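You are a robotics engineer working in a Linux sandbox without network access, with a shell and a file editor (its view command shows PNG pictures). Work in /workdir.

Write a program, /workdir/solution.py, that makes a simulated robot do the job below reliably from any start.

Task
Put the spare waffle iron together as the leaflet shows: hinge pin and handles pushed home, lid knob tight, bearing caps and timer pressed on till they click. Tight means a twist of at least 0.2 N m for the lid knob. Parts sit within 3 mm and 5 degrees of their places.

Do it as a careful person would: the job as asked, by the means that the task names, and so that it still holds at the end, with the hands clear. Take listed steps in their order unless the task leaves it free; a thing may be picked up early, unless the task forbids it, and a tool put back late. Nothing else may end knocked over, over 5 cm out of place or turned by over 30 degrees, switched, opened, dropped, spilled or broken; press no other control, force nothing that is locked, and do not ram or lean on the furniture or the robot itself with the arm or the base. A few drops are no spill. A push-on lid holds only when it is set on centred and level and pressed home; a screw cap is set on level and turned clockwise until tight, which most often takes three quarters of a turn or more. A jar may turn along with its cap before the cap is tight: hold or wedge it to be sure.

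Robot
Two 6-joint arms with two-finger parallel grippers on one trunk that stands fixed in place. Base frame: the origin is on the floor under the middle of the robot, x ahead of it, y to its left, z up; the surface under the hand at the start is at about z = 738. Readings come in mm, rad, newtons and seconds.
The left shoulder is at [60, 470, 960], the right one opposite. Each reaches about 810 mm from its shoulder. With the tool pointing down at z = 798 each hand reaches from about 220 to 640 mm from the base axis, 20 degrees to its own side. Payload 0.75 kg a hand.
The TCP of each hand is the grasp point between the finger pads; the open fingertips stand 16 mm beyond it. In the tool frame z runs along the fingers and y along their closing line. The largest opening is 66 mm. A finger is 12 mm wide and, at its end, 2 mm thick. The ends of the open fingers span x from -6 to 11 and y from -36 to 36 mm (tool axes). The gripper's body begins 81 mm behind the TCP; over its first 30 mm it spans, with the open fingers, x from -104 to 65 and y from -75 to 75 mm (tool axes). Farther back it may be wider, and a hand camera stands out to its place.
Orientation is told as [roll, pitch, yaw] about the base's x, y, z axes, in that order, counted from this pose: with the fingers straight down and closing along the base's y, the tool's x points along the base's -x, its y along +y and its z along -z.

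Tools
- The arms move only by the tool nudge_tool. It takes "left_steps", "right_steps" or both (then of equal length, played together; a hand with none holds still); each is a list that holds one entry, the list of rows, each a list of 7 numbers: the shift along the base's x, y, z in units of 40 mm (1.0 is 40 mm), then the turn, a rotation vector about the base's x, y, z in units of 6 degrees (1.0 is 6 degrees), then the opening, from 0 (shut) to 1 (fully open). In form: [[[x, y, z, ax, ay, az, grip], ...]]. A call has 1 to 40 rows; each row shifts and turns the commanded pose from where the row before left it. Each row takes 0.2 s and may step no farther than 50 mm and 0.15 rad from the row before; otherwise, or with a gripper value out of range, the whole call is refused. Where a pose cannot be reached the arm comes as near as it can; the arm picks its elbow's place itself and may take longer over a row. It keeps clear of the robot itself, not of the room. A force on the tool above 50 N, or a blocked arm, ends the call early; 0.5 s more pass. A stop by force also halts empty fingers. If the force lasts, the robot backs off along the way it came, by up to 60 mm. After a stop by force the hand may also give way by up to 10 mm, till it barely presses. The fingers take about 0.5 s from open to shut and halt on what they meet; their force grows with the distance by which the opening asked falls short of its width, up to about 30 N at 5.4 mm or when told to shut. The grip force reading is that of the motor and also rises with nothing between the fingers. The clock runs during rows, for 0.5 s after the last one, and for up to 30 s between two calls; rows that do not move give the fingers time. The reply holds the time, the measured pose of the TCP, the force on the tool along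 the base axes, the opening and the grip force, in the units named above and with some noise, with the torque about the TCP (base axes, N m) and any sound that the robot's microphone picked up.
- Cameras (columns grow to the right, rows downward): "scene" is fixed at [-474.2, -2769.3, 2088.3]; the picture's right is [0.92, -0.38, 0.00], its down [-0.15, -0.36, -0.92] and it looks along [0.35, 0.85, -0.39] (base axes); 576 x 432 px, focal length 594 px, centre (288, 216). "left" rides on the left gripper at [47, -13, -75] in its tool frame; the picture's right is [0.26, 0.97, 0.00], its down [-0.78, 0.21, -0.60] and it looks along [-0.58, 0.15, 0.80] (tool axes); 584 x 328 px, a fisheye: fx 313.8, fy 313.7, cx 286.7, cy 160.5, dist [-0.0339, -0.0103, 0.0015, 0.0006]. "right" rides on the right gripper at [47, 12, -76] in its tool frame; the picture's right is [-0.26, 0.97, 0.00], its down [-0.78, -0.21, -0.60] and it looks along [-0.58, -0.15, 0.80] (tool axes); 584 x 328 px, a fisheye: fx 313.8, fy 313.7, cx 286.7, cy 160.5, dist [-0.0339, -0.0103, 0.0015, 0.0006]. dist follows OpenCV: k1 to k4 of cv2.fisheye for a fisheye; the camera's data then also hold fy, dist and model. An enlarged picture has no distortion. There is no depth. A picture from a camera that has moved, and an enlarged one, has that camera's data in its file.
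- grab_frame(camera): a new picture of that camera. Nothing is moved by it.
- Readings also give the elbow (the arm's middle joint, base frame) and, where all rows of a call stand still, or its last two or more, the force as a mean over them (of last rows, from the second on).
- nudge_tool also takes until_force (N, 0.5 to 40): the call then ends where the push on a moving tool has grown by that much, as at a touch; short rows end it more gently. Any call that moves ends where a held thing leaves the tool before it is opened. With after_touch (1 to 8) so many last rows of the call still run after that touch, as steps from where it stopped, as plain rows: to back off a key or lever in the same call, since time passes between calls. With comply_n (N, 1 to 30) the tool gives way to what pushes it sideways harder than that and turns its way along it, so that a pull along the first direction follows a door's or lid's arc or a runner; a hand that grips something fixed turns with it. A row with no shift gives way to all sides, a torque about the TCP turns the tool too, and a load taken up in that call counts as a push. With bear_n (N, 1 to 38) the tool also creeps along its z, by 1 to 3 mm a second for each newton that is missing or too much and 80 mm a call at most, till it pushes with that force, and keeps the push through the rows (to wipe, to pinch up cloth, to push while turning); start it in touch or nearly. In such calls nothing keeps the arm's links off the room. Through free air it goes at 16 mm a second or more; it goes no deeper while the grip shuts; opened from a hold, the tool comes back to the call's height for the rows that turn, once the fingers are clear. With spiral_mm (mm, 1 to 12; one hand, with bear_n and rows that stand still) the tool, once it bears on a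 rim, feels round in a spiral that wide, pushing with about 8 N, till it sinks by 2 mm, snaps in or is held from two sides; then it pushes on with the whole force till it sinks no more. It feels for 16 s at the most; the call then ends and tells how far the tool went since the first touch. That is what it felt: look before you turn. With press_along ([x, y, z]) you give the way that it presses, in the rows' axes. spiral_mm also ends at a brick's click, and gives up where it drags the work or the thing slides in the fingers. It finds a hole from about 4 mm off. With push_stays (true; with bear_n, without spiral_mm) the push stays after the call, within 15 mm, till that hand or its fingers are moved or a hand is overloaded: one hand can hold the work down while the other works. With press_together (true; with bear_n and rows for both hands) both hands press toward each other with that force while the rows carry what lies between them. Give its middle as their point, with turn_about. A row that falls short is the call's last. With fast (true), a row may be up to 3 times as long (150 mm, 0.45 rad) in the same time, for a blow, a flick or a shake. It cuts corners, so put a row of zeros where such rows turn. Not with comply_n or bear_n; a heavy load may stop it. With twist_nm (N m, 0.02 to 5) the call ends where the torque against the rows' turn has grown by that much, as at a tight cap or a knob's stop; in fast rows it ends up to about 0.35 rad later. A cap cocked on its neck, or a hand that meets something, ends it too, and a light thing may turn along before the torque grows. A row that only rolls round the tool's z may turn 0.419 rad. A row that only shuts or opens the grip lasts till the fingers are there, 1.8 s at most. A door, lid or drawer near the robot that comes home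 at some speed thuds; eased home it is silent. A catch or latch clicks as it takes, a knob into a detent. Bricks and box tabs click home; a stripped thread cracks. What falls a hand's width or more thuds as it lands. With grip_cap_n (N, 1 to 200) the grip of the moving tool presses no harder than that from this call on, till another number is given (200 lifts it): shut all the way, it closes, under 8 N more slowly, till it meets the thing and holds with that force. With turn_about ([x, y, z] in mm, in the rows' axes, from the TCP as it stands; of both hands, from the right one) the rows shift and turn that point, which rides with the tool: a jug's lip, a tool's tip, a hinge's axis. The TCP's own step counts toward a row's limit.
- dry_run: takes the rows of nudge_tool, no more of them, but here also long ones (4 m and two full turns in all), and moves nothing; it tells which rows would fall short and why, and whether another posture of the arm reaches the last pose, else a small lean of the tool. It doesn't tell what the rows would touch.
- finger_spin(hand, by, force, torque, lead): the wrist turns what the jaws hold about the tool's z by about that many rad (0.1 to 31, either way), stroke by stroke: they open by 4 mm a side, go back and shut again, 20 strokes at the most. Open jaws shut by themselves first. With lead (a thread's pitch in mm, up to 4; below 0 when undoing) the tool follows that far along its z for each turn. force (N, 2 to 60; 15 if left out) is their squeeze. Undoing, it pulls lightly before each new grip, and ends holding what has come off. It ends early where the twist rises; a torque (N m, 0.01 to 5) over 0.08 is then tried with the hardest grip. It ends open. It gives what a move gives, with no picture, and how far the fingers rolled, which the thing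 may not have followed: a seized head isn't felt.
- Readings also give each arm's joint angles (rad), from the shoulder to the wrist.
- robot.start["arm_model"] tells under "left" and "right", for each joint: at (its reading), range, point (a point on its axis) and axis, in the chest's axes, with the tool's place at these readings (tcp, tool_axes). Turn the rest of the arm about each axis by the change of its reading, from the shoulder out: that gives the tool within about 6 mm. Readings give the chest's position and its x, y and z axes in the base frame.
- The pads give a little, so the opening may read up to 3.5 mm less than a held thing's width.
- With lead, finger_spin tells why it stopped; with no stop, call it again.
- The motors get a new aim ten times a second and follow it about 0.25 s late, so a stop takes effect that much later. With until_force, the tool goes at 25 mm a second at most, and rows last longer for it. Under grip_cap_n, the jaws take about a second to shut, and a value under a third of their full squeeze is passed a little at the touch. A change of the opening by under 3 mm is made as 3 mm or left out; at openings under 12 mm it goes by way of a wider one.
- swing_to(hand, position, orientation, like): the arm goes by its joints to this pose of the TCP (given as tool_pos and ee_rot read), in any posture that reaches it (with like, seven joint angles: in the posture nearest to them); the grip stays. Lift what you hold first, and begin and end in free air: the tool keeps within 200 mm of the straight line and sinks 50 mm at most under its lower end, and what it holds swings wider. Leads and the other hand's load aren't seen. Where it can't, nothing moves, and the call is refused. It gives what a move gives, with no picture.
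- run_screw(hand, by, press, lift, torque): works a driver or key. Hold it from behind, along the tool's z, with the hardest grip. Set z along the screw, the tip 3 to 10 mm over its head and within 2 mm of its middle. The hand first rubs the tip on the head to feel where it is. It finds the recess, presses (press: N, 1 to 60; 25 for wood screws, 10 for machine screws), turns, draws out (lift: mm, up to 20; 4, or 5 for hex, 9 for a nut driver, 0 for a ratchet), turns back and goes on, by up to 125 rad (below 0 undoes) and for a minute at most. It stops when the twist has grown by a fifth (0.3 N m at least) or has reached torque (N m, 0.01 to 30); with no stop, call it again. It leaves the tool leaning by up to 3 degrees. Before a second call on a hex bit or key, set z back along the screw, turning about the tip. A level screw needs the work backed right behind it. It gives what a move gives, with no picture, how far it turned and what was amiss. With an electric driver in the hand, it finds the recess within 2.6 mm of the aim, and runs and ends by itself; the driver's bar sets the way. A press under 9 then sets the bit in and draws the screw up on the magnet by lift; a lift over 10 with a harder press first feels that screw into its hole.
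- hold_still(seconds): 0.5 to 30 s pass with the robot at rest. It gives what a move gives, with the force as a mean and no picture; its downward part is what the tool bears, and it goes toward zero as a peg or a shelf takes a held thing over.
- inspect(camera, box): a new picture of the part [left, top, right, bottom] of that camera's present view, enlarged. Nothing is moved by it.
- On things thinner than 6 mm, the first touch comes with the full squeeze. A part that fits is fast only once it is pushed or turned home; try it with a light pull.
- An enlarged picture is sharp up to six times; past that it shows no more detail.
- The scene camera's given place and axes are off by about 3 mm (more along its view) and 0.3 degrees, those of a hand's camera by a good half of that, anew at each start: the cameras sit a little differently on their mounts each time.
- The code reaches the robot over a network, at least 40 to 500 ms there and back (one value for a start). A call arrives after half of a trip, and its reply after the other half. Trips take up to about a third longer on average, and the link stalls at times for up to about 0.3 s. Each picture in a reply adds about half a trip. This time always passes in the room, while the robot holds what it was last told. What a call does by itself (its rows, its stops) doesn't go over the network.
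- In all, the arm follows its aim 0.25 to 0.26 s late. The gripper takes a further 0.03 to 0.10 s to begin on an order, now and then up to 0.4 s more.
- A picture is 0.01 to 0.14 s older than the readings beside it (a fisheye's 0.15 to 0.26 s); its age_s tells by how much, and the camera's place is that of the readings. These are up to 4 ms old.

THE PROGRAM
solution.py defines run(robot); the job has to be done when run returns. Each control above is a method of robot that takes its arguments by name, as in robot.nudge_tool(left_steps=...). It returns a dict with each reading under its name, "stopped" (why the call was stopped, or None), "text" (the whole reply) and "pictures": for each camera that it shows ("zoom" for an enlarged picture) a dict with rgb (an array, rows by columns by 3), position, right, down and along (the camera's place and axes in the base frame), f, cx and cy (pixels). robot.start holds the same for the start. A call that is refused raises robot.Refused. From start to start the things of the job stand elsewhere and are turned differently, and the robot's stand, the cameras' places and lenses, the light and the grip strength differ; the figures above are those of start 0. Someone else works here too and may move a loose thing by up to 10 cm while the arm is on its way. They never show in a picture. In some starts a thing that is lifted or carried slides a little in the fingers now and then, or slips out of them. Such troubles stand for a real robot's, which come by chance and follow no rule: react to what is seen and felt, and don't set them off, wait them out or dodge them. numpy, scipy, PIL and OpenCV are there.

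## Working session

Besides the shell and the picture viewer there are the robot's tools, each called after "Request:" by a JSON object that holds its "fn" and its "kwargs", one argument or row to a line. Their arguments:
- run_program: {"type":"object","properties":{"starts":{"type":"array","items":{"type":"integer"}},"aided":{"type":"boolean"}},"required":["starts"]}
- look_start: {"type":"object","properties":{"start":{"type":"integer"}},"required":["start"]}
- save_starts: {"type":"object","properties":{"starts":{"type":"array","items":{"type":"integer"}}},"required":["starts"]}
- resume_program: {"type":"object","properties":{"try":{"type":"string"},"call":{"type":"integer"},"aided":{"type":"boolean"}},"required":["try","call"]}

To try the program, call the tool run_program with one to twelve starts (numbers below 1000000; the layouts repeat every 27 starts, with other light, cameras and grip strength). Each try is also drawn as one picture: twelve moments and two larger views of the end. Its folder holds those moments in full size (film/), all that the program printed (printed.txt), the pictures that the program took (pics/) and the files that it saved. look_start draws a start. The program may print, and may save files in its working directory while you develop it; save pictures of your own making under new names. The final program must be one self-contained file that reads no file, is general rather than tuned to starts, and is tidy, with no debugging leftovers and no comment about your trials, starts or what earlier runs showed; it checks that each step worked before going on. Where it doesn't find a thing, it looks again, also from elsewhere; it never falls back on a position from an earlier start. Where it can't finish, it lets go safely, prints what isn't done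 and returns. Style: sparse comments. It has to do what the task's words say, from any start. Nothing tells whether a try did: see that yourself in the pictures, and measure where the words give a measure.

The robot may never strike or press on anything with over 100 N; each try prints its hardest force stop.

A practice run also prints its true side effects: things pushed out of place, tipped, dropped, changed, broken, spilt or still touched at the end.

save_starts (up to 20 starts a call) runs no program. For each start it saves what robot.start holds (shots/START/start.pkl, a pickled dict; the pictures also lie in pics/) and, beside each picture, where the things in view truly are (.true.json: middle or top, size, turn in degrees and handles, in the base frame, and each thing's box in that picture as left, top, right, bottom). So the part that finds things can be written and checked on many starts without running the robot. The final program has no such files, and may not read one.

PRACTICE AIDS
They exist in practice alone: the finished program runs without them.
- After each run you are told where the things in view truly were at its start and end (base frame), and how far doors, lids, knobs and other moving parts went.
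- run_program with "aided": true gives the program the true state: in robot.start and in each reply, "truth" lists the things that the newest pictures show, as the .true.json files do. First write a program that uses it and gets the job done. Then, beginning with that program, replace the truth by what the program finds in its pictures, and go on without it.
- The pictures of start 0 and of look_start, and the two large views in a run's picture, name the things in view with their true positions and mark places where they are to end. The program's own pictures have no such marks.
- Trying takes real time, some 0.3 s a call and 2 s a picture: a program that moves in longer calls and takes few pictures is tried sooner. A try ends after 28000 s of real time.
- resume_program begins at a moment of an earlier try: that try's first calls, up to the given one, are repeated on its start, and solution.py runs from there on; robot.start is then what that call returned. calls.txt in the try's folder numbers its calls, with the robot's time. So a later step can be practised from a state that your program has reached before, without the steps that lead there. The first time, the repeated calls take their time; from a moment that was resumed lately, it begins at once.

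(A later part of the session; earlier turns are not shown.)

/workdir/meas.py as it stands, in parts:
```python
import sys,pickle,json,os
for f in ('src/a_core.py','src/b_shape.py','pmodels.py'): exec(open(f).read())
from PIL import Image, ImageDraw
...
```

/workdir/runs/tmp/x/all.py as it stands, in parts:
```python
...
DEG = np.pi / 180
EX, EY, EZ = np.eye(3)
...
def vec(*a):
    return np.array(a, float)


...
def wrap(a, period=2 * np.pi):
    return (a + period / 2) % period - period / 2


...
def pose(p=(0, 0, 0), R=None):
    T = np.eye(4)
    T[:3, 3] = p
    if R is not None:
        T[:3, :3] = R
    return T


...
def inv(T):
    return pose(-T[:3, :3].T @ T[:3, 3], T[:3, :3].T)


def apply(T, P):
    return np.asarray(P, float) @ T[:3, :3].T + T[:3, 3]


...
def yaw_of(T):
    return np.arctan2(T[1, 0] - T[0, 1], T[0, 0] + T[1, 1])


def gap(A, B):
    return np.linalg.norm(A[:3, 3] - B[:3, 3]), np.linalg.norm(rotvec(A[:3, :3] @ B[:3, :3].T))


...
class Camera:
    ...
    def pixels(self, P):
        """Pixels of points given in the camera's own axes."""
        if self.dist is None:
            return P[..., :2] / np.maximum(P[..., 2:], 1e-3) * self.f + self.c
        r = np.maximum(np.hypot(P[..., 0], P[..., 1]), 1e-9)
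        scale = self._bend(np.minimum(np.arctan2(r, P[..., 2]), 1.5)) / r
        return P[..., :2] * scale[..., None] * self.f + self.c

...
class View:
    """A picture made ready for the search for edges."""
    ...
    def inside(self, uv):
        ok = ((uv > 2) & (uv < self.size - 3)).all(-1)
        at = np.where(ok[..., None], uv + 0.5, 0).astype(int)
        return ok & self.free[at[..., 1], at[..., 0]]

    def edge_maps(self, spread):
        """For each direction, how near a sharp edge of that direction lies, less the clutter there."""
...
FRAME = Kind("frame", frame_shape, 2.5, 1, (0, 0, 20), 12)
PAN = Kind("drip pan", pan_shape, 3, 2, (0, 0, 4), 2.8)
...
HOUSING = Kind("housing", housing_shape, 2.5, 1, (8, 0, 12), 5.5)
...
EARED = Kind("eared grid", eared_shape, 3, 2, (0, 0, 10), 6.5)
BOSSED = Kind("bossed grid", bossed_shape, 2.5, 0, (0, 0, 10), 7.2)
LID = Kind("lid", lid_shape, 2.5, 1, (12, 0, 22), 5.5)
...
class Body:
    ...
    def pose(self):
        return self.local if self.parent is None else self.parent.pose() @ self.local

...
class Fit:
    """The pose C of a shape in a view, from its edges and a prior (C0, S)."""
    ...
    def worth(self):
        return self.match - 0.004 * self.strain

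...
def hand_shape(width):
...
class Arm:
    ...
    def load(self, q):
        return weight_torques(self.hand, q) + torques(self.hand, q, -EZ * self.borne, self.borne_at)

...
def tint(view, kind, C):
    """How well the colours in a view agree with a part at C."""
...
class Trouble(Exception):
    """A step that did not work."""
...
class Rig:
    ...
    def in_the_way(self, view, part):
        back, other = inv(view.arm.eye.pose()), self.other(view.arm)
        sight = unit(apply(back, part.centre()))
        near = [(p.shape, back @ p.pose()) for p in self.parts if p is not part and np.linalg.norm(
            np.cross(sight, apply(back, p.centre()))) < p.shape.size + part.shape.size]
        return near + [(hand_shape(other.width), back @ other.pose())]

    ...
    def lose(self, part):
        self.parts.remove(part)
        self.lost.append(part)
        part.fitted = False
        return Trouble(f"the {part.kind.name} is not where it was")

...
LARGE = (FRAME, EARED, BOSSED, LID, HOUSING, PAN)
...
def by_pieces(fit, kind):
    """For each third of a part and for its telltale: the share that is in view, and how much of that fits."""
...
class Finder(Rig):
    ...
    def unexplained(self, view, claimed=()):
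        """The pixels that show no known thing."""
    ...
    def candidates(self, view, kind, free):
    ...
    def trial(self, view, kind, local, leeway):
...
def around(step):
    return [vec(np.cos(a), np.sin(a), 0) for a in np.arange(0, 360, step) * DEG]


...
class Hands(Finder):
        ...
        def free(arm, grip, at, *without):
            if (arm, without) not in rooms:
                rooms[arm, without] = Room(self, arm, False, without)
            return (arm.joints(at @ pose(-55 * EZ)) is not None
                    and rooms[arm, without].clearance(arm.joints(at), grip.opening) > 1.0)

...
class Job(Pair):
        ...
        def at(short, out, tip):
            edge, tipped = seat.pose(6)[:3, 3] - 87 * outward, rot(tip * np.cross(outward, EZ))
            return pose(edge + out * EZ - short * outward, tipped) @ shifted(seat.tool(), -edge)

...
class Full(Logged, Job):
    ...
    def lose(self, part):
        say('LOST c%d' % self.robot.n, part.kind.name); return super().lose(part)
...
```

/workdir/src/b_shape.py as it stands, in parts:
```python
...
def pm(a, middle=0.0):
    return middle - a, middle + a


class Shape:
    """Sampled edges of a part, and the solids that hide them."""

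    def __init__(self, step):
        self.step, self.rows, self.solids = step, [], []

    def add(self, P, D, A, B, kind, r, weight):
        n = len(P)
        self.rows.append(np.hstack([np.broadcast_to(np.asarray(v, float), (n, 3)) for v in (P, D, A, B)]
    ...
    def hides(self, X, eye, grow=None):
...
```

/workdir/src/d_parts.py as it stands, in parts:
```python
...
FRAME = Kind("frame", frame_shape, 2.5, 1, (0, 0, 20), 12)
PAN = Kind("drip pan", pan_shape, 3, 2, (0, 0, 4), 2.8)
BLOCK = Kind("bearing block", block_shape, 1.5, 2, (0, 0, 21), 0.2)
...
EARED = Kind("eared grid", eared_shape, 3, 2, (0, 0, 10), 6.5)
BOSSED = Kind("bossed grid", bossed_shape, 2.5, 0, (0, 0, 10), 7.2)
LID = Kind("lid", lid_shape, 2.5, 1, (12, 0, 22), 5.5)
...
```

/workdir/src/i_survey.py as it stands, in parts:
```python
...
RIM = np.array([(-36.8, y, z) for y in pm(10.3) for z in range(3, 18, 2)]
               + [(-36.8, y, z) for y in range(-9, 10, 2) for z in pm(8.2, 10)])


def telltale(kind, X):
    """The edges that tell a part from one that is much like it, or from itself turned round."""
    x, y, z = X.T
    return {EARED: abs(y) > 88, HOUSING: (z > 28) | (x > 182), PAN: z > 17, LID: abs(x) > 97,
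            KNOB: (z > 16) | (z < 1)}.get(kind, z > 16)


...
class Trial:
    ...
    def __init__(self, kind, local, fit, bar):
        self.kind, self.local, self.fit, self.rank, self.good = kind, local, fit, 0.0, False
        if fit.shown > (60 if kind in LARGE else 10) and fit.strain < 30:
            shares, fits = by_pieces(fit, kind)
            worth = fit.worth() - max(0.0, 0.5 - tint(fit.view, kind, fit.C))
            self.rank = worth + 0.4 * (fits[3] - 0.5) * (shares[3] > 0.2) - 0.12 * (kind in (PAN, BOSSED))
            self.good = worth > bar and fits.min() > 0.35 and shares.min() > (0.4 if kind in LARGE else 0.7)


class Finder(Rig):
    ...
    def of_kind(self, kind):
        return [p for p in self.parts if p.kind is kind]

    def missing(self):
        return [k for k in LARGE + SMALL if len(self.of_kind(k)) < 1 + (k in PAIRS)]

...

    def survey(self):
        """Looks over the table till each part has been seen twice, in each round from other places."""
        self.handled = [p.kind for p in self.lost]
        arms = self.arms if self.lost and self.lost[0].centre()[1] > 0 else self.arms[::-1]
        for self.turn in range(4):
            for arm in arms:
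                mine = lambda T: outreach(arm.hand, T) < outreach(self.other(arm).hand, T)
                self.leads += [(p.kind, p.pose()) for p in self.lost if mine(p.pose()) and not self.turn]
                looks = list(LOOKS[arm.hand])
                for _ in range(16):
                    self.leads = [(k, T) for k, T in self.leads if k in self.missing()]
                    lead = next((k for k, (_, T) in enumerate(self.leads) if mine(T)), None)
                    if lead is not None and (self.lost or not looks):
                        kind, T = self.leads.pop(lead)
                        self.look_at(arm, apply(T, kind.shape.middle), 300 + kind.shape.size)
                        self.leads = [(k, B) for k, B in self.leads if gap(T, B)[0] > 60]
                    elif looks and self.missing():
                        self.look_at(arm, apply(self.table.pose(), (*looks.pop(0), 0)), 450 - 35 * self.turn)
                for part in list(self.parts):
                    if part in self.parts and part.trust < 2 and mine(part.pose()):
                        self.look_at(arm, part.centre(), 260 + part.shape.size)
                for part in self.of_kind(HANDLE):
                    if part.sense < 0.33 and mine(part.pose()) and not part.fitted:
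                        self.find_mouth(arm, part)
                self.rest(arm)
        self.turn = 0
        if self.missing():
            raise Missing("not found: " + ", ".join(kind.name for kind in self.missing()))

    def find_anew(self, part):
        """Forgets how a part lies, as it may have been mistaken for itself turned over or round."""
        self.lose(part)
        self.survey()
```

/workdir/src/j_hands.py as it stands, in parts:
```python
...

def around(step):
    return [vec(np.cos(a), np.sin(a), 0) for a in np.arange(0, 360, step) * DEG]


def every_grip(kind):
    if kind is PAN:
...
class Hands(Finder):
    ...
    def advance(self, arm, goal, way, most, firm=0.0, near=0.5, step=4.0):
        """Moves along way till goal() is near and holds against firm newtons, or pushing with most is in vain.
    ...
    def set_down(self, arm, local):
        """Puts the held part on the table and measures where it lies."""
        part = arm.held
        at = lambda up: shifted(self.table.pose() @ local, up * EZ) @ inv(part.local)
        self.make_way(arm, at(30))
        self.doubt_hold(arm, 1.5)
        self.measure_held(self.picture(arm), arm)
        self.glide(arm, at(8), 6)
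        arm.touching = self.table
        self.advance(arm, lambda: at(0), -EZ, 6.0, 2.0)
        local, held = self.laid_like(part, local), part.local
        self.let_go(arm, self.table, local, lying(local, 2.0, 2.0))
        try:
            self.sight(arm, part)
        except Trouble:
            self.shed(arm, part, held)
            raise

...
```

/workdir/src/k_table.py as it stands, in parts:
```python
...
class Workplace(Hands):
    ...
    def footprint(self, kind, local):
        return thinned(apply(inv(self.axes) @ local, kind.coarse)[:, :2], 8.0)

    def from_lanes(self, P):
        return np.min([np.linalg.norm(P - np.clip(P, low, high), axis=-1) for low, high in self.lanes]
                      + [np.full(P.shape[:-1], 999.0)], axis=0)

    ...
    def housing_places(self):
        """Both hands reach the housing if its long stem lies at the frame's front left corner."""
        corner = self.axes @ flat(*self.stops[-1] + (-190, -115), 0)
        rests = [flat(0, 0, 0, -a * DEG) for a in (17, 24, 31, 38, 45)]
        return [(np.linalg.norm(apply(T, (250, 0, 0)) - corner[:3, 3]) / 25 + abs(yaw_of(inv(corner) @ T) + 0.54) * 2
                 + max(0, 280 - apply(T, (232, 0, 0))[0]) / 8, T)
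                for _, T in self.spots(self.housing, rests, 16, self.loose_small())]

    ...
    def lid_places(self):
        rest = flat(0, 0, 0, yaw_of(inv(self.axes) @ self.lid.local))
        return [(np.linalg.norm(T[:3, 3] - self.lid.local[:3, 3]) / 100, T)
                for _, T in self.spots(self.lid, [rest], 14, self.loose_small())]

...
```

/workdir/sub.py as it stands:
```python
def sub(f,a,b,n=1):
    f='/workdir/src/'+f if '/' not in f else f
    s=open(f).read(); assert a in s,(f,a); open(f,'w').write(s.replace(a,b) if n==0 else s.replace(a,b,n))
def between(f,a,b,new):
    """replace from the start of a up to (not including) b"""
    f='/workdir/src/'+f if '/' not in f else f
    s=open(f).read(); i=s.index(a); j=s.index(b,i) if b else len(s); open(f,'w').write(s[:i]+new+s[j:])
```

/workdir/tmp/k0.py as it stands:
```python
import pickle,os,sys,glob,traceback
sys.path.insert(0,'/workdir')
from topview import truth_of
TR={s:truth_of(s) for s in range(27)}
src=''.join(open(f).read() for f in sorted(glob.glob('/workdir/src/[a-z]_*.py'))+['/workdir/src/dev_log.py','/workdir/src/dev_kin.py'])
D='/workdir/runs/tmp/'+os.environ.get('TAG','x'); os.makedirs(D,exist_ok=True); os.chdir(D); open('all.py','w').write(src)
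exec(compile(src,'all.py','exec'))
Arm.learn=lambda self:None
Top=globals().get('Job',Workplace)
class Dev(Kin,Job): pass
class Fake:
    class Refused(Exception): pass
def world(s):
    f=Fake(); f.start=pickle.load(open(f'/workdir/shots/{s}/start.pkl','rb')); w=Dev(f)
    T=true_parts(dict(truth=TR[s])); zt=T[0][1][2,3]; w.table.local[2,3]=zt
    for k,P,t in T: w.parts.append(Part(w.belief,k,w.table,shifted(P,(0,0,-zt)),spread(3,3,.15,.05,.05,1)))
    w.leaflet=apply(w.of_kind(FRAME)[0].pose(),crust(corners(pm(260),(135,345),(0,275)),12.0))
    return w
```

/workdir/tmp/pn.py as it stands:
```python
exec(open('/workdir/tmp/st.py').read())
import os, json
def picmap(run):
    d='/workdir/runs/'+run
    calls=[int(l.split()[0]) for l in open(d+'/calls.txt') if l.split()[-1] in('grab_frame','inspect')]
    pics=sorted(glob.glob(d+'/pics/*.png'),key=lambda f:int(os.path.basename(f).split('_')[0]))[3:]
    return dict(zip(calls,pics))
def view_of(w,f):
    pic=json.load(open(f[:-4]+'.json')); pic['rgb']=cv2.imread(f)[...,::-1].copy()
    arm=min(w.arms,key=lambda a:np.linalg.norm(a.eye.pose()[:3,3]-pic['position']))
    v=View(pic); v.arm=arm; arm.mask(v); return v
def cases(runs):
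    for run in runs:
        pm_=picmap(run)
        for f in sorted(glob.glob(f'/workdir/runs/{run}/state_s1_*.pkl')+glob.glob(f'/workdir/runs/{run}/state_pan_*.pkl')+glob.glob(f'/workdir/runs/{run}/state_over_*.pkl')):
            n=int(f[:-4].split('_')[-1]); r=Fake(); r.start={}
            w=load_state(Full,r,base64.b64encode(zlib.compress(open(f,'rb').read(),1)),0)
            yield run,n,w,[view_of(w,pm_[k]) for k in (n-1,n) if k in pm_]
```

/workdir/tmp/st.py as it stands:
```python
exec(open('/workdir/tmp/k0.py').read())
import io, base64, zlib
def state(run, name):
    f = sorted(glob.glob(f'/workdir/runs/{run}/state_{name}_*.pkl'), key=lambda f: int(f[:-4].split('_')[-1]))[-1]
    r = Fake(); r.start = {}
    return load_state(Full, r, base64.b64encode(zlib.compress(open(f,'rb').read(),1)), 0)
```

```bash
cd /workdir && cat > tmp/fp.py <<'EOF'
exec(open('/workdir/tmp/pn.py').read())
import pickle,sys
runs=sorted(os.path.basename(d) for p in ('049','051','053') for d in glob.glob(f'/workdir/runs/{p}_start*'))[int(sys.argv[1])::2]
R=[]
for run in runs:
    fs=glob.glob(f'/workdir/runs/{run}/state_table_*.pkl'); n=int(fs[0][:-4].split('_')[-1])
    w=state(run,'table'); mv=pickle.load(open(f'/workdir/runs/{run}/moves.pkl','rb')); pm_=picmap(run)
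    allp=list(w.parts); w.parts=[w.frame]
    for k in sorted(pm_):
        if k>n or k<30 or 'zoom' in pm_[k]: continue
        for arm in w.arms: arm.q=[m['q'] for m in mv if m['hand']==arm.hand and m['n']<k][-1]
        v=view_of(w,pm_[k]); free=w.unexplained(v)
        for kind in (PAN,BOSSED,EARED,LID,HOUSING):
            true=[p for p in allp if p.kind is kind][0]
            for sc,ps in w.candidates(v,kind,free):
                if sc<=0.2: continue
                ts=[w.trial(v,kind,T,5.0) for T in ps]; t=max(ts,key=lambda t:t.rank)
                if t.rank<0.4: continue
                P=v.arm.eye.pose()@t.fit.C; D=inv(true.pose())@P
                near=min(allp,key=lambda p:gap(p.pose(),P)[0])
                R.append(dict(run=run,f=pm_[k],free=np.packbits(v.free),kind=kind.name,C=t.fit.C,score=sc,rank=t.rank,good=t.good,worth=t.fit.worth(),pieces=by_pieces(t.fit,kind),dist=np.linalg.norm(D[:3,3]),yaw=abs(wrap(yaw_of(D),2*np.pi/(kind.turns or 999)))/DEG,near=near.kind.name if gap(near.pose(),P)[0]<60 else '-',at=P[:2,3],hand=w.in_the_way(v,w.probe)[-1][1]))
pickle.dump(R,open(f'/workdir/tmp/fp{sys.argv[1]}.pkl','wb')); print(len(R))
EOF
export OMP_NUM_THREADS=1; time (python tmp/fp.py 0 & python tmp/fp.py 1; wait)
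```

```text
804
858
real	9m22.297s
user	17m50.403s
sys	0m1.437s
```

```bash
cd /workdir && sed -n '/def eared_shape/,/def pin_shape/p' src/d_parts.py; cat > tmp/fp2.py <<'EOF'
exec(open('/workdir/tmp/k0.py').read())
import pickle,json,collections
R=pickle.load(open('/workdir/tmp/fp0.pkl','rb'))+pickle.load(open('/workdir/tmp/fp1.pkl','rb'))
for r in R: r['true']=r['dist']<14 and r['yaw']<8
K={k.name:k for k in LARGE}
_c={}
def vw(r):
    if r['f'] not in _c:
        _c.clear(); pic=json.load(open(r['f'][:-4]+'.json')); pic['rgb']=cv2.imread(r['f'])[...,::-1].copy()
        v=View(pic); v.free=np.unpackbits(r['free'])[:v.free.size].reshape(v.free.shape).astype(bool); _c[r['f']]=v
    return _c[r['f']]
EOF
cat > tmp/fp3.py <<'EOF'
exec(open('/workdir/tmp/fp2.py').read())
for k in K:
    A=[r for r in R if r['kind']==k]
    print(k,'true',sum(r['true'] for r in A),'good true',sum(r['true'] and r['good'] for r in A),'good false',collections.Counter(r['near'] for r in A if r['good'] and not r['true']))
def busy(v,C,P):
    uv=v.cam.pixels(apply(C,P)); ok=v.inside(uv)
    u,w=uv[ok].round().astype(int).T
    return (v.edge_maps(2)[:,w,u].max(0)>0.5).mean() if ok.sum()>20 else -1
FACE={'drip pan':np.array([(x,y,2) for x in range(-70,71,7) for y in range(-60,61,7)]),
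 'bossed grid':np.array([r*u+15.2*EZ for u in around(8) for r in range(45,78,6)])}
for k in FACE:
    out=[(r['true'],r['near'],busy(vw(r),r['C'],FACE[k]),r['worth'],r['rank'],r['dist'],r['yaw']) for r in R if r['kind']==k and (r['good'] or r['rank']>0.55)]
    print(k,'true busy',np.percentile([o[2] for o in out if o[0]],[50,90,97,100]).round(2),'worth',np.percentile([o[3] for o in out if o[0]],[0,5,20,50]).round(2))
    for near in set(o[1] for o in out):
        F=[o for o in out if not o[0] and o[1]==near]
        if F: print('  false at',near,len(F),'busy',np.percentile([o[2] for o in F],[0,5,20,50]).round(2),'worth',np.percentile([o[3] for o in F],[50,90,100]).round(2),np.median([o[5:] for o in F],0).round())
EOF
python tmp/fp3.py
```

```text
def eared_shape(s):
    s.ring(87, 25, (1, 0), (0, 1), keep=lambda P: np.abs(P[:, 0]) > 0.16)
    s.ring(81.1, 25, (-1, 0), (0, 1))
    s.ring(87, 0, (1, 0), (0, -1), r=1)
    s.rod(87, (2, 25), solid=False)
    s.solid(drum(87, (0, 25)), drum(81.1, (10, 99)), r=1)
    for k in BOTH:
        s.box(pm(14), pm(14, k * 101), (13.2, 25), skip=(1 - k,))
    for i in range(-3, 4):
        for j in range(-3, 4):
            if i * i + j * j <= 9:
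                s.box(pm(6.15, i * 23), pm(6.15, j * 23), (10, 18), caps=(None, CREASE), sides=False)


def bossed_shape(s):
    s.ring(86.8, 15.2, (1, 0), (0, 1), r=1)
    s.ring(87, 6, (1, 0), (0, -1), r=1)
    s.rod(87, (7, 14), solid=False)
    s.solid(drum(87, (6, 15.2)), r=1.5)
    for radius, foot, top in ((11, 15.4, 37.3), (3.5, 37.4, 57.6)):
        s.rod(radius, (foot, top))
        s.ring(radius, top, (1, 0), (0, 1), r=0.6)
        s.ring(radius, foot, (1, 0), (0, 1), INNER)


def lid_shape(s):
    s.ring(94.4, 0, (1, 0), (0, -1))
    s.rod(95, (0.6, 24.7))
    s.ring(95, 24.7, (1, 0), (1, 1))
    s.ring(84, 34.4, (1, 1), (0.1, 1))
    s.solid(drum(84, (0, 34.4)))
    s.ring(4.5, 35, (-1, 0), (0, 1))
    s.box((40.5, 75), pm(11.7), (35, 46), caps=(None, CREASE))
    s.box((96, 250), pm(7.1), (17, 27), skip=(3,))
    knuckle(s, pm(15), 10, lambda P: P[:, 0] < 0.5)
    s.box((-110.4, -94), pm(15), (8, 19.5), skip=(1,))


def pin_shape(s):
frame true 0 good true 0 good false Counter()
eared grid true 172 good true 120 good false Counter()
bossed grid true 102 good true 82 good false Counter({'eared grid': 103})
lid true 141 good true 90 good false Counter({'housing': 3})
housing true 100 good true 65 good false Counter()
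drip pan true 202 good true 150 good false Counter({'-': 34, 'housing': 4, 'drip pan': 3})
drip pan true busy [0.   0.17 0.33 0.44] worth [0.61 0.69 0.72 0.75]
  false at eared grid 4 busy [0.26 0.26 0.28 0.34] worth [0.66 0.69 0.7 ] [719.  40.]
  false at timer 1 busy [0.36 0.36 0.36 0.36] worth [0.6 0.6 0.6] [219.  88.]
  false at lid knob 1 busy [0.37 0.37 0.37 0.37] worth [0.55 0.55 0.55] [559.   9.]
  false at drip pan 7 busy [-1.   -0.7   0.01  0.07] worth [0.65 0.69 0.7 ] [14. 89.]
  false at - 56 busy [0.11 0.19 0.28 0.38] worth [0.63 0.72 0.83] [456.  51.]
  false at housing 4 busy [0.18 0.18 0.19 0.21] worth [0.61 0.62 0.62] [933.  70.]
bossed grid true busy [0.06 0.13 0.15 0.17] worth [0.64 0.7  0.75 0.78]
  false at eared grid 133 busy [0.17 0.21 0.31 0.44] worth [0.68 0.71 0.74] [233.   0.]
```

```bash
cd /workdir && cat > tmp/p.py <<'EOF'
from sub import *
sub('i_survey.py','''

def telltale(kind, X):''','''
BLANK = {PAN: np.array([(x, y, 2.5) for x in range(-70, 71, 7) for y in range(-60, 61, 7)]),
         BOSSED: np.array([r * u + 15.5 * EZ for u in around(8) for r in range(45, 78, 6)])}


def clutter(fit, kind):
    """What counts against a plain part, whose few edges fit much else: edges where its face should be blank."""
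    if kind not in BLANK:
        return 0.0
    P = apply(fit.C, BLANK[kind])
    shown = fit.view.inside(fit.view.cam.pixels(P))
    for shape, C in [(fit.shape, fit.C), *fit.others]:
        shown &= ~shape.hides(apply(inv(C), P), inv(C)[:3, 3])
    u, v = fit.view.cam.pixels(P)[shown].round().astype(int).T
    return max(0.05, (fit.view.edge_maps(2)[:, v, u].max(0) > 0.5).sum() / (shown.sum() + 1))


def telltale(kind, X):''')
sub('i_survey.py','for z in pm(8.2, 10)])\n\nBLANK','for z in pm(8.2, 10)])\nBLANK')
sub('i_survey.py','tint(fit.view, kind, fit.C))\n','tint(fit.view, kind, fit.C)) - clutter(fit, kind)\n')
sub('i_survey.py','- 0.12 * (kind in (PAN, BOSSED))','- 0.07 * (kind in BLANK)')
a='''def around(step):
    return [vec(np.cos(a), np.sin(a), 0) for a in np.arange(0, 360, step) * DEG]


'''
sub('j_hands.py',a,'')
sub('b_shape.py','class Shape:',a+'class Shape:')
sub('i_survey.py','''    def survey(self):
''','''    def look_round(self):
''')
sub('i_survey.py','''        self.turn = 0
        if self.missing():
''','''        self.turn = 0

    def survey(self):
        """Finds all parts; one that stays missing may have been taken for another, so those are sought anew too."""
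        self.look_round()
        sizes = {kind in LARGE for kind in self.missing()}
        if sizes:
            for part in list(self.parts):
                if part.parent is self.table and part.kind is not FRAME and (part.kind in LARGE) in sizes:
                    self.lose(part)
            self.look_round()
        if self.missing():
''')
sub('j_hands.py','''        self.advance(arm, lambda: at(0), -EZ, 6.0, 2.0)
        local, held''','''        if self.advance(arm, lambda: at(0), -EZ, 6.0, 2.0) < -4 and self.advance(arm, lambda: at(-16), -EZ, 2.0) < 1:
            self.low, self.high = self.low + 25, self.high - 25
            raise Trouble(f"there is no table under the {part.kind.name}")
        local, held''')
EOF
PYTHONPATH=. python tmp/p.py && cat > tmp/fp4.py <<'EOF'
exec(open('/workdir/tmp/fp2.py').read())
H=hand_shape(66)
for k in ('drip pan','bossed grid'):
    O=[]
    for r in R:
        if r['kind']==k and r['pieces'][1].min()>0.35 and r['pieces'][0].min()>0.4:
            v=vw(r); f=Fit(v,K[k].shape,r['C'],None,[(H,r['hand'])]); O.append((r['true'],r['worth']-clutter(f,K[k]),r['near'],r))
    print(k,'true',np.percentile([o[1] for o in O if o[0]],[0,3,10,50]).round(2),'false',sorted([(round(o[1],2),o[2][:7]) for o in O if not o[0]])[::-1][:9])
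for r in R:
    if r['kind']=='lid' and r['good'] and not r['true']: print('lid',round(r['rank'],2),[(round(s['rank'],2),s['good']) for s in R if s['f']==r['f'] and s['kind']=='housing' and s['true']], r['pieces'].round(2).tolist())
    if r['kind']=='drip pan' and r['good'] and not r['true'] and r['near']=='drip pan': print('pan',r['dist'],r['yaw'])
EOF
python tmp/fp4.py; cat > tmp/ld.py <<'EOF'
exec(open('/workdir/tmp/st.py').read())
import os
runs=sorted(os.path.basename(os.path.dirname(d)) for p in ('049','051','053','054') for d in glob.glob(f'/workdir/runs/{p}_start*/state_table*'))
for run in runs:
    w=state(run,'table'); d=w.from_lanes(w.footprint(LID,w.lid.local)).min()
    o={k.name:round(w.from_lanes(w.footprint(k,w.of_kind(k)[0].local)).min()) for k in (PAN,EARED)}
    if d<30 or len(w.housing_places())<15: print(run,'lid from lane %.1f'%d,o,'places',len(w.lid_places()),'housing',len(w.housing_places()),'stops',w.stops[1].round(),'work',apply(w.axes,(*w.stops[1],0)).round(),w.low.round(),w.high.round())
EOF
python tmp/ld.py
```

```text
drip pan true [0.19 0.46 0.63 0.7 ] false [(np.float64(0.64), 'drip pa'), (np.float64(0.64), 'drip pa'), (np.float64(0.51), 'drip pa'), (np.float64(0.46), 'housing'), (np.float64(0.46), '-'), (np.float64(0.45), '-'), (np.float64(0.44), '-'), (np.float64(0.44), '-'), (np.float64(0.43), 'housing')]
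bossed grid true [0.44 0.58 0.64 0.71] false [(np.float64(0.49), 'eared g'), (np.float64(0.48), 'eared g'), (np.float64(0.47), 'eared g'), (np.float64(0.46), 'eared g'), (np.float64(0.44), 'eared g'), (np.float64(0.43), 'eared g'), (np.float64(0.42), 'eared g'), (np.float64(0.4), 'eared g'), (np.float64(0.4), 'eared g')]
pan 18.610459085014515 0.15829262757760196
pan 8.020294876397656 89.82736049714836
049_start20 lid from lane 0.0 {'drip pan': 150, 'eared grid': 74} places 178 housing 597 stops [  42. -253.] work [ 348. -130.    0.] [-633. -361.] [584. 209.]
049_start26 lid from lane 21.7 {'drip pan': 203, 'eared grid': 17} places 11 housing 79 stops [-113. -234.] work [ 417. -130.    0.] [-615. -340.] [637. 197.]
049_start34 lid from lane 5.6 {'drip pan': 177, 'eared grid': 20} places 48 housing 747 stops [  64. -251.] work [ 382. -130.    0.] [-601. -357.] [613. 228.]
049_start8 lid from lane 0.0 {'drip pan': 164, 'eared grid': 28} places 84 housing 522 stops [  23. -231.] work [ 379. -130.    0.] [-589. -337.] [565. 209.]
051_start35 lid from lane 0.0 {'drip pan': 164, 'eared grid': 29} places 77 housing 534 stops [  24. -231.] work [ 376. -130.    0.] [-590. -337.] [565. 208.]
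051_start36 lid from lane 0.0 {'drip pan': 158, 'eared grid': 85} places 97 housing 821 stops [  75. -233.] work [ 358. -130.    0.] [-650. -355.] [591. 248.]
051_start38 lid from lane 9.6 {'drip pan': 182, 'eared grid': 52} places 178 housing 408 stops [  51. -238.] work [ 352. -130.    0.] [-642. -349.] [604. 232.]
051_start40 lid from lane 12.5 {'drip pan': 123, 'eared grid': 64} places 0 housing 458 stops [ -70. -251.] work [ 390. -130.    0.] [-643. -357.] [557. 223.]
054_start26 lid from lane 21.9 {'drip pan': 203, 'eared grid': 17} places 19 housing 79 stops [-113. -234.] work [ 409. -130.    0.] [-616. -340.] [637. 198.]
054_start40 lid from lane 9.9 {'drip pan': 123, 'eared grid': 64} places 0 housing 421 stops [ -75. -250.] work [ 393. -130.    0.] [-643. -356.] [557. 224.]Traceback (most recent call last):
  File "/workdir/tmp/fp4.py", line 10, in <module>
    if r['kind']=='lid' and r['good'] and not r['true']: print('lid',round(r['rank'],2),[(round(s['rank'],2),s['good']) for s in R if s['f']==r['f'] and s['kind']=='housing' and s['true']], r['pieces'].round(2).tolist())
                                                                                                                                                                                              ^^^^^^^^^^^^^^^^^
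AttributeError: 'tuple' object has no attribute 'round'. Did you mean: 'count'?
```

```bash
cd /workdir && wc -l src/*.py && cat src/k_table.py
```

```text
   225 src/a_core.py
   186 src/b_shape.py
   113 src/c_edge.py
   173 src/d_parts.py
    59 src/dev_kin.py
   177 src/dev_log.py
    82 src/dev_min.py
   171 src/e_belief.py
   227 src/f_arm.py
   153 src/g_find.py
   351 src/h_world.py
   345 src/i_survey.py
   352 src/j_hands.py
   331 src/k_table.py
   278 src/l_fit.py
   269 src/l_pair.py
   429 src/m_job.py
  3921 total


# ---------------------------------------------------------------- making room, and drawing the frame within reach

WORK_X, WORK_Y = 372, -130
CELL = 5.0


def drawing_grips(kind):
    """The fingertips stand on a part's back to drag it; the pan they pinch beside a corner."""
    if kind is PAN:
        walls = [((k * 99, j * 76, 13), EX) for k in BOTH for j in BOTH] + [
            ((k * 86, j * 89, 13), EY) for k in BOTH for j in BOTH]
        return [g for point, closing in walls for lean in (40, 45) for g in grips_at(point, closing, 2, lean=lean)]
    if kind in (HANDLE, PIN):
        return presses_on((0, 0, 23), EX, 34, 50) if kind is HANDLE else presses_on((0, -28, 23), EY, 16, 50)
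    radius, top = {HOUSING: (50, 7), EARED: (50, 19), BOSSED: (72, 18), LID: (68, 38)}.get(kind, (0, 0))
    return [g for u in around(20) if radius for g in presses_on(radius * u + top * EZ, np.cross(u, EZ), 30, 45)]


class Workplace(Hands):
    def plan_table(self):
        """The table reaches at least as far as the parts on it; the frame is to come to its near edge."""
        self.frame, self.housing, self.lid = (self.of_kind(kind)[0] for kind in (FRAME, HOUSING, LID))
        self.axes = flat(*self.frame.local[:2, 3], 0, yaw_of(self.frame.local))
        P = apply(inv(self.axes), np.vstack([apply(p.local, p.kind.coarse) for p in self.parts]))[:, :2]
        self.low, self.high, self.staged = P.min(0), P.max(0), np.eye(4)
        y = min(0, max(self.low[1] + 106, apply(inv(self.axes), (WORK_X, WORK_Y + 150, 0))[1]))
        for work_y in WORK_Y - np.arange(0, 81, 20):
            x = (work_y - apply(self.axes, (0, y, 0))[1]) / self.axes[1, 0]
            self.lay_lanes(0, 0, x, y)
            if self.housing_places():
                break
        self.under_handles = apply(self.axes @ flat(x, y, 0), crust(corners((170, 262), pm(38), (0, 10)), 8.0))

    def lay_lanes(self, x0, y0, x, y):
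        self.stops = [vec(x0, y), vec(x, y)]
        self.lanes = [(vec(x0 - 170, y - 105), vec(x0 + 170, max(y, y0) + 105)),
                      (vec(min(x, x0) - 170, y - 105), vec(max(x, x0) + 170, y + 105))]

    def footprint(self, kind, local):
        return thinned(apply(inv(self.axes) @ local, kind.coarse)[:, :2], 8.0)

    def from_lanes(self, P):
        return np.min([np.linalg.norm(P - np.clip(P, low, high), axis=-1) for low, high in self.lanes]
                      + [np.full(P.shape[:-1], 999.0)], axis=0)

    def covers(self, part, points):
        P = apply(part.pose(), part.kind.coarse)
        return cKDTree(points[:, :2]).query(P[:, :2])[0].min() < 20

    def in_lane(self, part):
        return (self.from_lanes(self.footprint(part.kind, part.local)).min() < 14
                or part.kind in SMALL and part.kind is not BLOCK and self.covers(part, self.under_handles))

    def way_in(self, part):
        """The ground over which a far part is drawn before it can be lifted."""
        hand = min(SIDE, key=lambda hand: outreach(hand, part.pose()))
        far = np.clip(outreach(hand, part.pose()) - 630 + 16 * part.kind.weight, 0, 190)
        shift = far * unit((shoulder(hand) - part.centre()) * (1, 1, 0))
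        return np.vstack([apply(part.pose(), part.kind.coarse) + k * shift for k in (0.5, 1)])

    def spots(self, part, rests, apart, ignore=(), also=()):
        """Free poses on the table for a part, each with the room that it has to spare."""
        origin = self.low - 320
        grid = np.moveaxis(np.indices(((self.high + 320 - origin) / CELL).astype(int)), 0, -1) * CELL + origin
        cells = lambda P: tuple(np.clip(np.round((P - origin) / CELL).astype(int), 0, np.array(grid.shape[:2]) - 1).T)
        empty = np.ones(grid.shape[:2], np.uint8)
        taken = [apply(p.pose(), p.kind.skin) for p in self.parts if p is not part and p not in ignore]
        if part.kind in SMALL and part.kind is not BLOCK:
            taken.append(self.under_handles)
        taken += [self.way_in(p) for p in self.of_kind(PAN) if p is not part and p.parent is self.table]
        for P in taken + [self.leaflet, *also]:
            empty[cells(apply(inv(self.axes), P)[:, :2])] = 0
        room = cv2.distanceTransform(empty, cv2.DIST_L2, 5) * CELL - apart
        if part.pose()[2, 2] > 0.7:
            room = np.minimum(room, self.from_lanes(grid) - 22)
        on_table = np.minimum(grid - self.low, self.high - grid).min(-1) - 12
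        middles = grid[::2, ::2][on_table[::2, ::2] > 0]
        found = []
        for rest in rests:
            P = apply(rest, part.kind.coarse)
            spare = np.full(len(middles), 99.0)
            for field, points in ((room, P), (on_table, P[P[:, 2] < 12])):
                for p in thinned(points[:, :2], 8.0 if part.kind in SMALL else 16.0):
                    spare = np.minimum(spare, field[cells(middles + p)])
            found += [(s, self.axes @ shifted(rest, (*m, 0))) for s, m in zip(spare, middles) if s > 0]
        return found

    def free_run(self, arm, part, grip):
        """The shift that brings a part nearest to a shoulder without its meeting anything."""
        things, P = Room(self, arm, False, [part]).things, apply(part.pose(), part.kind.coarse)
        apart, over = min(18, nearest(things, P, 20).min() - 4), max(20, self.overhang(P))
        inward, found = unit((shoulder(arm.hand) - part.centre()) * (1, 1, 0)), [0 * EZ]
        for angle in np.arange(-45, 46, 15) * DEG:
            for far in np.arange(5, min(outreach(arm.hand, part.pose()) - 520, 170), 5):
                shift = far * rz(angle) @ inward
                if (arm.joints(shifted(part.pose() @ grip.T, shift)) is None
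                        or nearest(things, P + shift, 20).min() < apart or self.overhang(P + shift) > over):
                    break
                found.append(shift)
        return max(found, key=lambda shift: shift @ inward)

    def draw_nearer(self, part):
        """Drags a part that lies too far off to be taken towards the shoulder."""
        if part.kind in LARGE:
            self.clear_spot(self.way_in(part))
        arm, grip = self.handiest(self.arms, part, drawing_grips(part.kind))
        shift, press = self.free_run(arm, part, grip), 0 if part.kind is PAN else 4 + part.kind.weight
        self.reach_for(arm, part, grip)
        if press:
            self.advance(arm, lambda: part.pose() @ grip.T, -EZ, press + 1, press - 1)
        else:
            self.set_grip(arm, 0)
        start = arm.pose()
        self.play(arm, [shifted(start, k * shift) for k in np.linspace(0, 1, 2 + int(np.linalg.norm(shift) / 5))],
                  0.6 * part.kind.weight * unit(shift) - press * EZ)
        local = shifted(part.local, (arm.pose() - start)[:3, 3] * (1, 1, 0))
        part.put(self.table, local, lying(local, 6, 6))
        self.relax(arm)
        self.draw_back(arm, grip.opening)
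        self.sight(arm, part)

    def shift_to(self, part, arms, places):
        """Brings a part to the best of some (cost, pose on the table)."""
        places = sorted(places, key=lambda p: p[0])
        groups = [[k for k, (_, T) in enumerate(places) if outreach(arm.hand, T) < reach]
                  for arm in arms for reach in (630, 740)]
        places = [(places[k][0], self.table.pose() @ places[k][1])
                  for k in sorted({k for group in groups for k in group[:12] + group[12:400:12]})]
        grips = table_grips(part.kind)
        plan = self.choose(arms, part, grips, places)
        for _ in range(3):
            if plan is None and places and drawing_grips(part.kind):
                self.draw_nearer(part)
                plan = self.choose(arms, part, grips, places)
        if plan is None:
            raise Trouble(f"no way to move the {part.kind.name}")
        _, arm, grip, place = plan
        self.take(arm, part, grip)
        self.set_down(arm, inv(self.table.pose()) @ place)

    def parking_places(self, part, also):
        """Poses for a small part where the hand that is to fit it reaches it well."""
        rests = [flat(0, 0, 0, a * DEG) for a in range(0, 360, 30)]
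        at_left = lambda T: apply(inv(self.axes), T[:3, 3])[0] < self.stops[1][0] - 170
        either = part.kind in (BLOCK, CAP) and not any(
            p.fitted or at_left(p.pose()) for p in self.of_kind(part.kind) if p is not part)
        places, posts = [], apply(self.axes @ flat(*self.stops[1], 0), [(-150, 0, 0), (150, 0, 0)])
        for spare, T in self.spots(part, rests, 24 - 2 * min(self.tries, 4), also=also):
            out = (T[:3, 3] - shoulder("left" if either and at_left(T) else "right"))[:2]
            far = np.linalg.norm(out)
            across = abs(unit(out) @ T[:2, 0 if part.kind is PIN else 1]) if part.kind.turns else 0
            cost = max(0, far - 490) / 100 * (1 + across) + max(0, 290 - far) / 40 + max(spare / 40, (8 - spare) / 8)
            places.append((cost + max(0, 120 - np.linalg.norm(posts - T[:3, 3], axis=1).min()) / 40, T))
        return places

    def as_if(self, part, local, plan):
        """What plan() would give if a part lay elsewhere on the table."""
        was, (part.parent, part.local) = (part.parent, part.local), (self.table, local)
        try:
            return plan()
        finally:
            part.parent, part.local = was

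    def roomy_places(self, part, rests, count):
        spots = self.spots(part, [flat(0, 0, 0, a * DEG) @ rest for a in range(0, 360, 30) for rest in rests], 24)
        rated = [(self.belief.dice.rand() - min(spare, 50) / 100, T) for spare, T in spots[::3]
                 if 380 < min(outreach(hand, T) for hand in SIDE) < 660]
        return [T for _, T in sorted(rated, key=lambda r: r[0])[:count]]

    def quarter_turn(self, part, rests):
        """Takes a part leaning one way and sets it down leaning the other, or shifts it to where that can be done."""
        grips, on_table = turning_grips(part.kind), lambda places: [(0, self.table.pose() @ T) for T in places]
        places = on_table(self.roomy_places(part, rests, 90))
        leaning = [g for g in grips if -0.8 < (part.pose() @ g.T)[2, 2] < -0.6]
        turning = lambda: self.choose(self.arms, part, leaning, places)
        plan = turning()
        if plan is None:
            lies = pose(part.local[2, 3] * EZ, part.local[:3, :3])
            good = (T for T in self.roomy_places(part, [lies], 60) if self.as_if(part, T, turning))
            plan = next(filter(None, (self.choose(self.arms, part, grips, on_table([T])) for T in good)), None)
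        if plan is None:
            raise Trouble(f"no way to stand the {part.kind.name} up")
        self.take(plan[1], part, plan[2])
        self.set_down(plan[1], inv(self.table.pose()) @ plan[3])

    def stand_up(self, part):
        """A part on its head goes by way of a side, a handle on its side by way of its end."""
        for _ in range(6):
            up = part.pose()[2, :3]
            if up[2] > 0.7:
                return
            if part.kind is HANDLE and abs(up[1]) > 0.7:
                self.quarter_turn(part, [resting(HANDLE, ry(-np.pi / 2))])
            else:
                self.quarter_turn(part, toppled(part.kind)[:-1] if up[2] < -0.7 else [UPRIGHT])
            if part.pose()[2, 2] > 0.7:
                self.find_anew(part)
        raise Trouble(f"the {part.kind.name} does not stay upright")

    def park(self, part, also=()):
        self.stand_up(part)
        self.shift_to(part, self.arms, self.parking_places(part, also))

    def put_back(self, arm):
        """Lays the held part down where it came from, or else at the nearest free place."""
        part = arm.held
        if arm.touching is not None:
            self.relax(arm)
            self.lift(arm)
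        rests = [flat(0, 0, 0, a * DEG) for a in range(0, 360, 20)]
        rate = lambda T: (gap(T, part.rested)[0] / 300
                          + self.stance(arm, self.table.pose() @ T @ inv(part.local), part.kind.weight))
        for k in range(4):
            places = sorted((T for _, T in self.spots(part, rests, 25)[::7]), key=rate) if k else [part.rested]
            try:
                return self.set_down(arm, places[min(10 * k * k - 10 * k, len(places) - 1)])
            except Trouble:
                if arm.held is None or not arm.has_hold() or k == 3:
                    raise

    def loose_small(self):
        return [p for p in self.parts if p.kind in SMALL and p.parent is self.table]

    def clear_spot(self, wanted):
        for p in self.loose_small():
            if self.covers(p, wanted):
                self.park(p, [wanted])

    def housing_places(self):
        """Both hands reach the housing if its long stem lies at the frame's front left corner."""
        corner = self.axes @ flat(*self.stops[-1] + (-190, -115), 0)
        rests = [flat(0, 0, 0, -a * DEG) for a in (17, 24, 31, 38, 45)]
        return [(np.linalg.norm(apply(T, (250, 0, 0)) - corner[:3, 3]) / 25 + abs(yaw_of(inv(corner) @ T) + 0.54) * 2
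                 + max(0, 280 - apply(T, (232, 0, 0))[0]) / 8, T)
                for _, T in self.spots(self.housing, rests, 16, self.loose_small())]

    def move_large(self, part, arm, places):
        if not places:
            raise Trouble(f"no room for the {part.kind.name}")
        best = min(places, key=lambda p: p[0])
        self.clear_spot(apply(best[1], part.kind.skin))
        self.shift_to(part, [arm], [best])

    def lid_places(self):
        rest = flat(0, 0, 0, yaw_of(inv(self.axes) @ self.lid.local))
        return [(np.linalg.norm(T[:3, 3] - self.lid.local[:3, 3]) / 100, T)
                for _, T in self.spots(self.lid, [rest], 14, self.loose_small())]

    def prepare(self):
        """Clears a lane, and brings the frame through it to where both hands reach all of it."""
        x, y = apply(inv(self.axes), self.frame.local[:3, 3])[:2]
        self.lay_lanes(x, y, *self.stops[1])
        if self.in_lane(self.lid):
            self.move_large(self.lid, self.right, self.lid_places())
        if gap(self.housing.local, self.staged)[0] > 20:
            self.move_large(self.housing, self.left, self.housing_places())
            self.staged = self.housing.local
        while waiting := [p for p in self.loose_small() if self.in_lane(p)]:
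            self.park(min(waiting, key=lambda p: p.local[1, 3]))
        if self.lost:
            raise Trouble(f"the {self.lost[0].kind.name} has been moved")
        self.bring_frame()

    def frame_offset(self, stop):
        return apply(self.axes, (*stop, 0)) - self.frame.local[:3, 3]

    def drag_frame(self, arm, stop, press):
        frame, kept, start = self.frame, arm.bias.copy(), arm.pose()
        way = unit(self.frame_offset(stop))
        for _ in range(12):
            left = self.frame_offset(stop)
            if left @ way < 6:
                break
            was = arm.pose()[:3, 3]
            goal = pose((*(was + unit(left) * min(35, np.linalg.norm(left)))[:2], start[2, 3]), start[:3, :3])
            path = self.line(arm, arm.pose(), goal, 4.0)
            if path is None:
                break
            push = (3 + 0.25 * press) * way - press * EZ
            free = self.send({arm: arm.rows(path, np.linspace(arm.pushing, push, len(path))) + arm.still(2)})
            arm.pushing = push
            self.advanced(arm, lambda: goal, way, 8)
            if free:
                arm.bias += 0.5 * (arm.q - path[-1])
            frame.local = shifted(frame.local, (arm.pose()[:3, 3] - was) * (1, 1, 0))
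            frame.loosen(lying(frame.local, 5, 2.5))
            view = self.picture(arm)
            if not free or not (self.measure_work(view) if frame.fitted else self.measure(view, frame)):
                frame.loosen(lying(frame.local, 12, 4))
                break
        arm.bias = kept
        self.relax(arm)

    def pull_frame(self):
        """Hooks the fingertips behind the fence, and draws the frame to the table's near edge."""
        arm, frame, stop = self.right, self.frame, self.stops[0]
        grips = [Grip(vec(0, -84 - 7 * np.sin(a), 18 + 7 * np.cos(a) + 5.5 * np.sin(a)), k * EX, rx(a) @ -EZ, 34, 0)
                 for a in np.arange(0, 41, 5) * DEG for k in BOTH]
        grips = [g for g in grips if g.T[1, 0] < 0]
        _, grip = self.handiest([arm], frame, grips, [shifted(frame.pose(), self.frame_offset(stop))])
        self.reach_for(arm, frame, grip)
        self.advance(arm, lambda: frame.pose() @ grip.T, -EZ, 10.0, 6.0)
        self.drag_frame(arm, stop, 12)
        self.glide(arm, shifted(arm.pose(), 15 * EZ), 5)
        self.draw_back(arm, grip.opening)
        self.sight(arm, frame)

    def slide_frame(self, stop):
        """Moves the frame sideways by one of its posts."""
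        for _ in range(3):
            offset = self.frame_offset(stop)
            if abs(offset @ self.axes[:3, 0]) < 15:
                return
            hand = self.left if offset[1] > 0 else self.right
            x = -150 * SIDE[hand.hand]
            grips = grips_at((x, 0, 72), EY, 56, lean=70, play=5) + grips_at((x, 0, 80), EX, 30, 0.3, 70)
            _, grip = self.handiest([hand], self.frame, grips, [shifted(self.frame.pose(), offset)])
            self.reach_for(hand, self.frame, grip)
            self.set_grip(hand, 0)
            self.drag_frame(hand, stop, 0)
            self.draw_back(hand, grip.opening)
            self.sight(hand, self.frame)

    def bring_frame(self):
        for _ in range(3):
            if self.frame_offset(self.stops[0]) @ self.axes[:3, 1] < -15:
                self.pull_frame()
        self.slide_frame(self.stops[1])
        self.lanes = []
```

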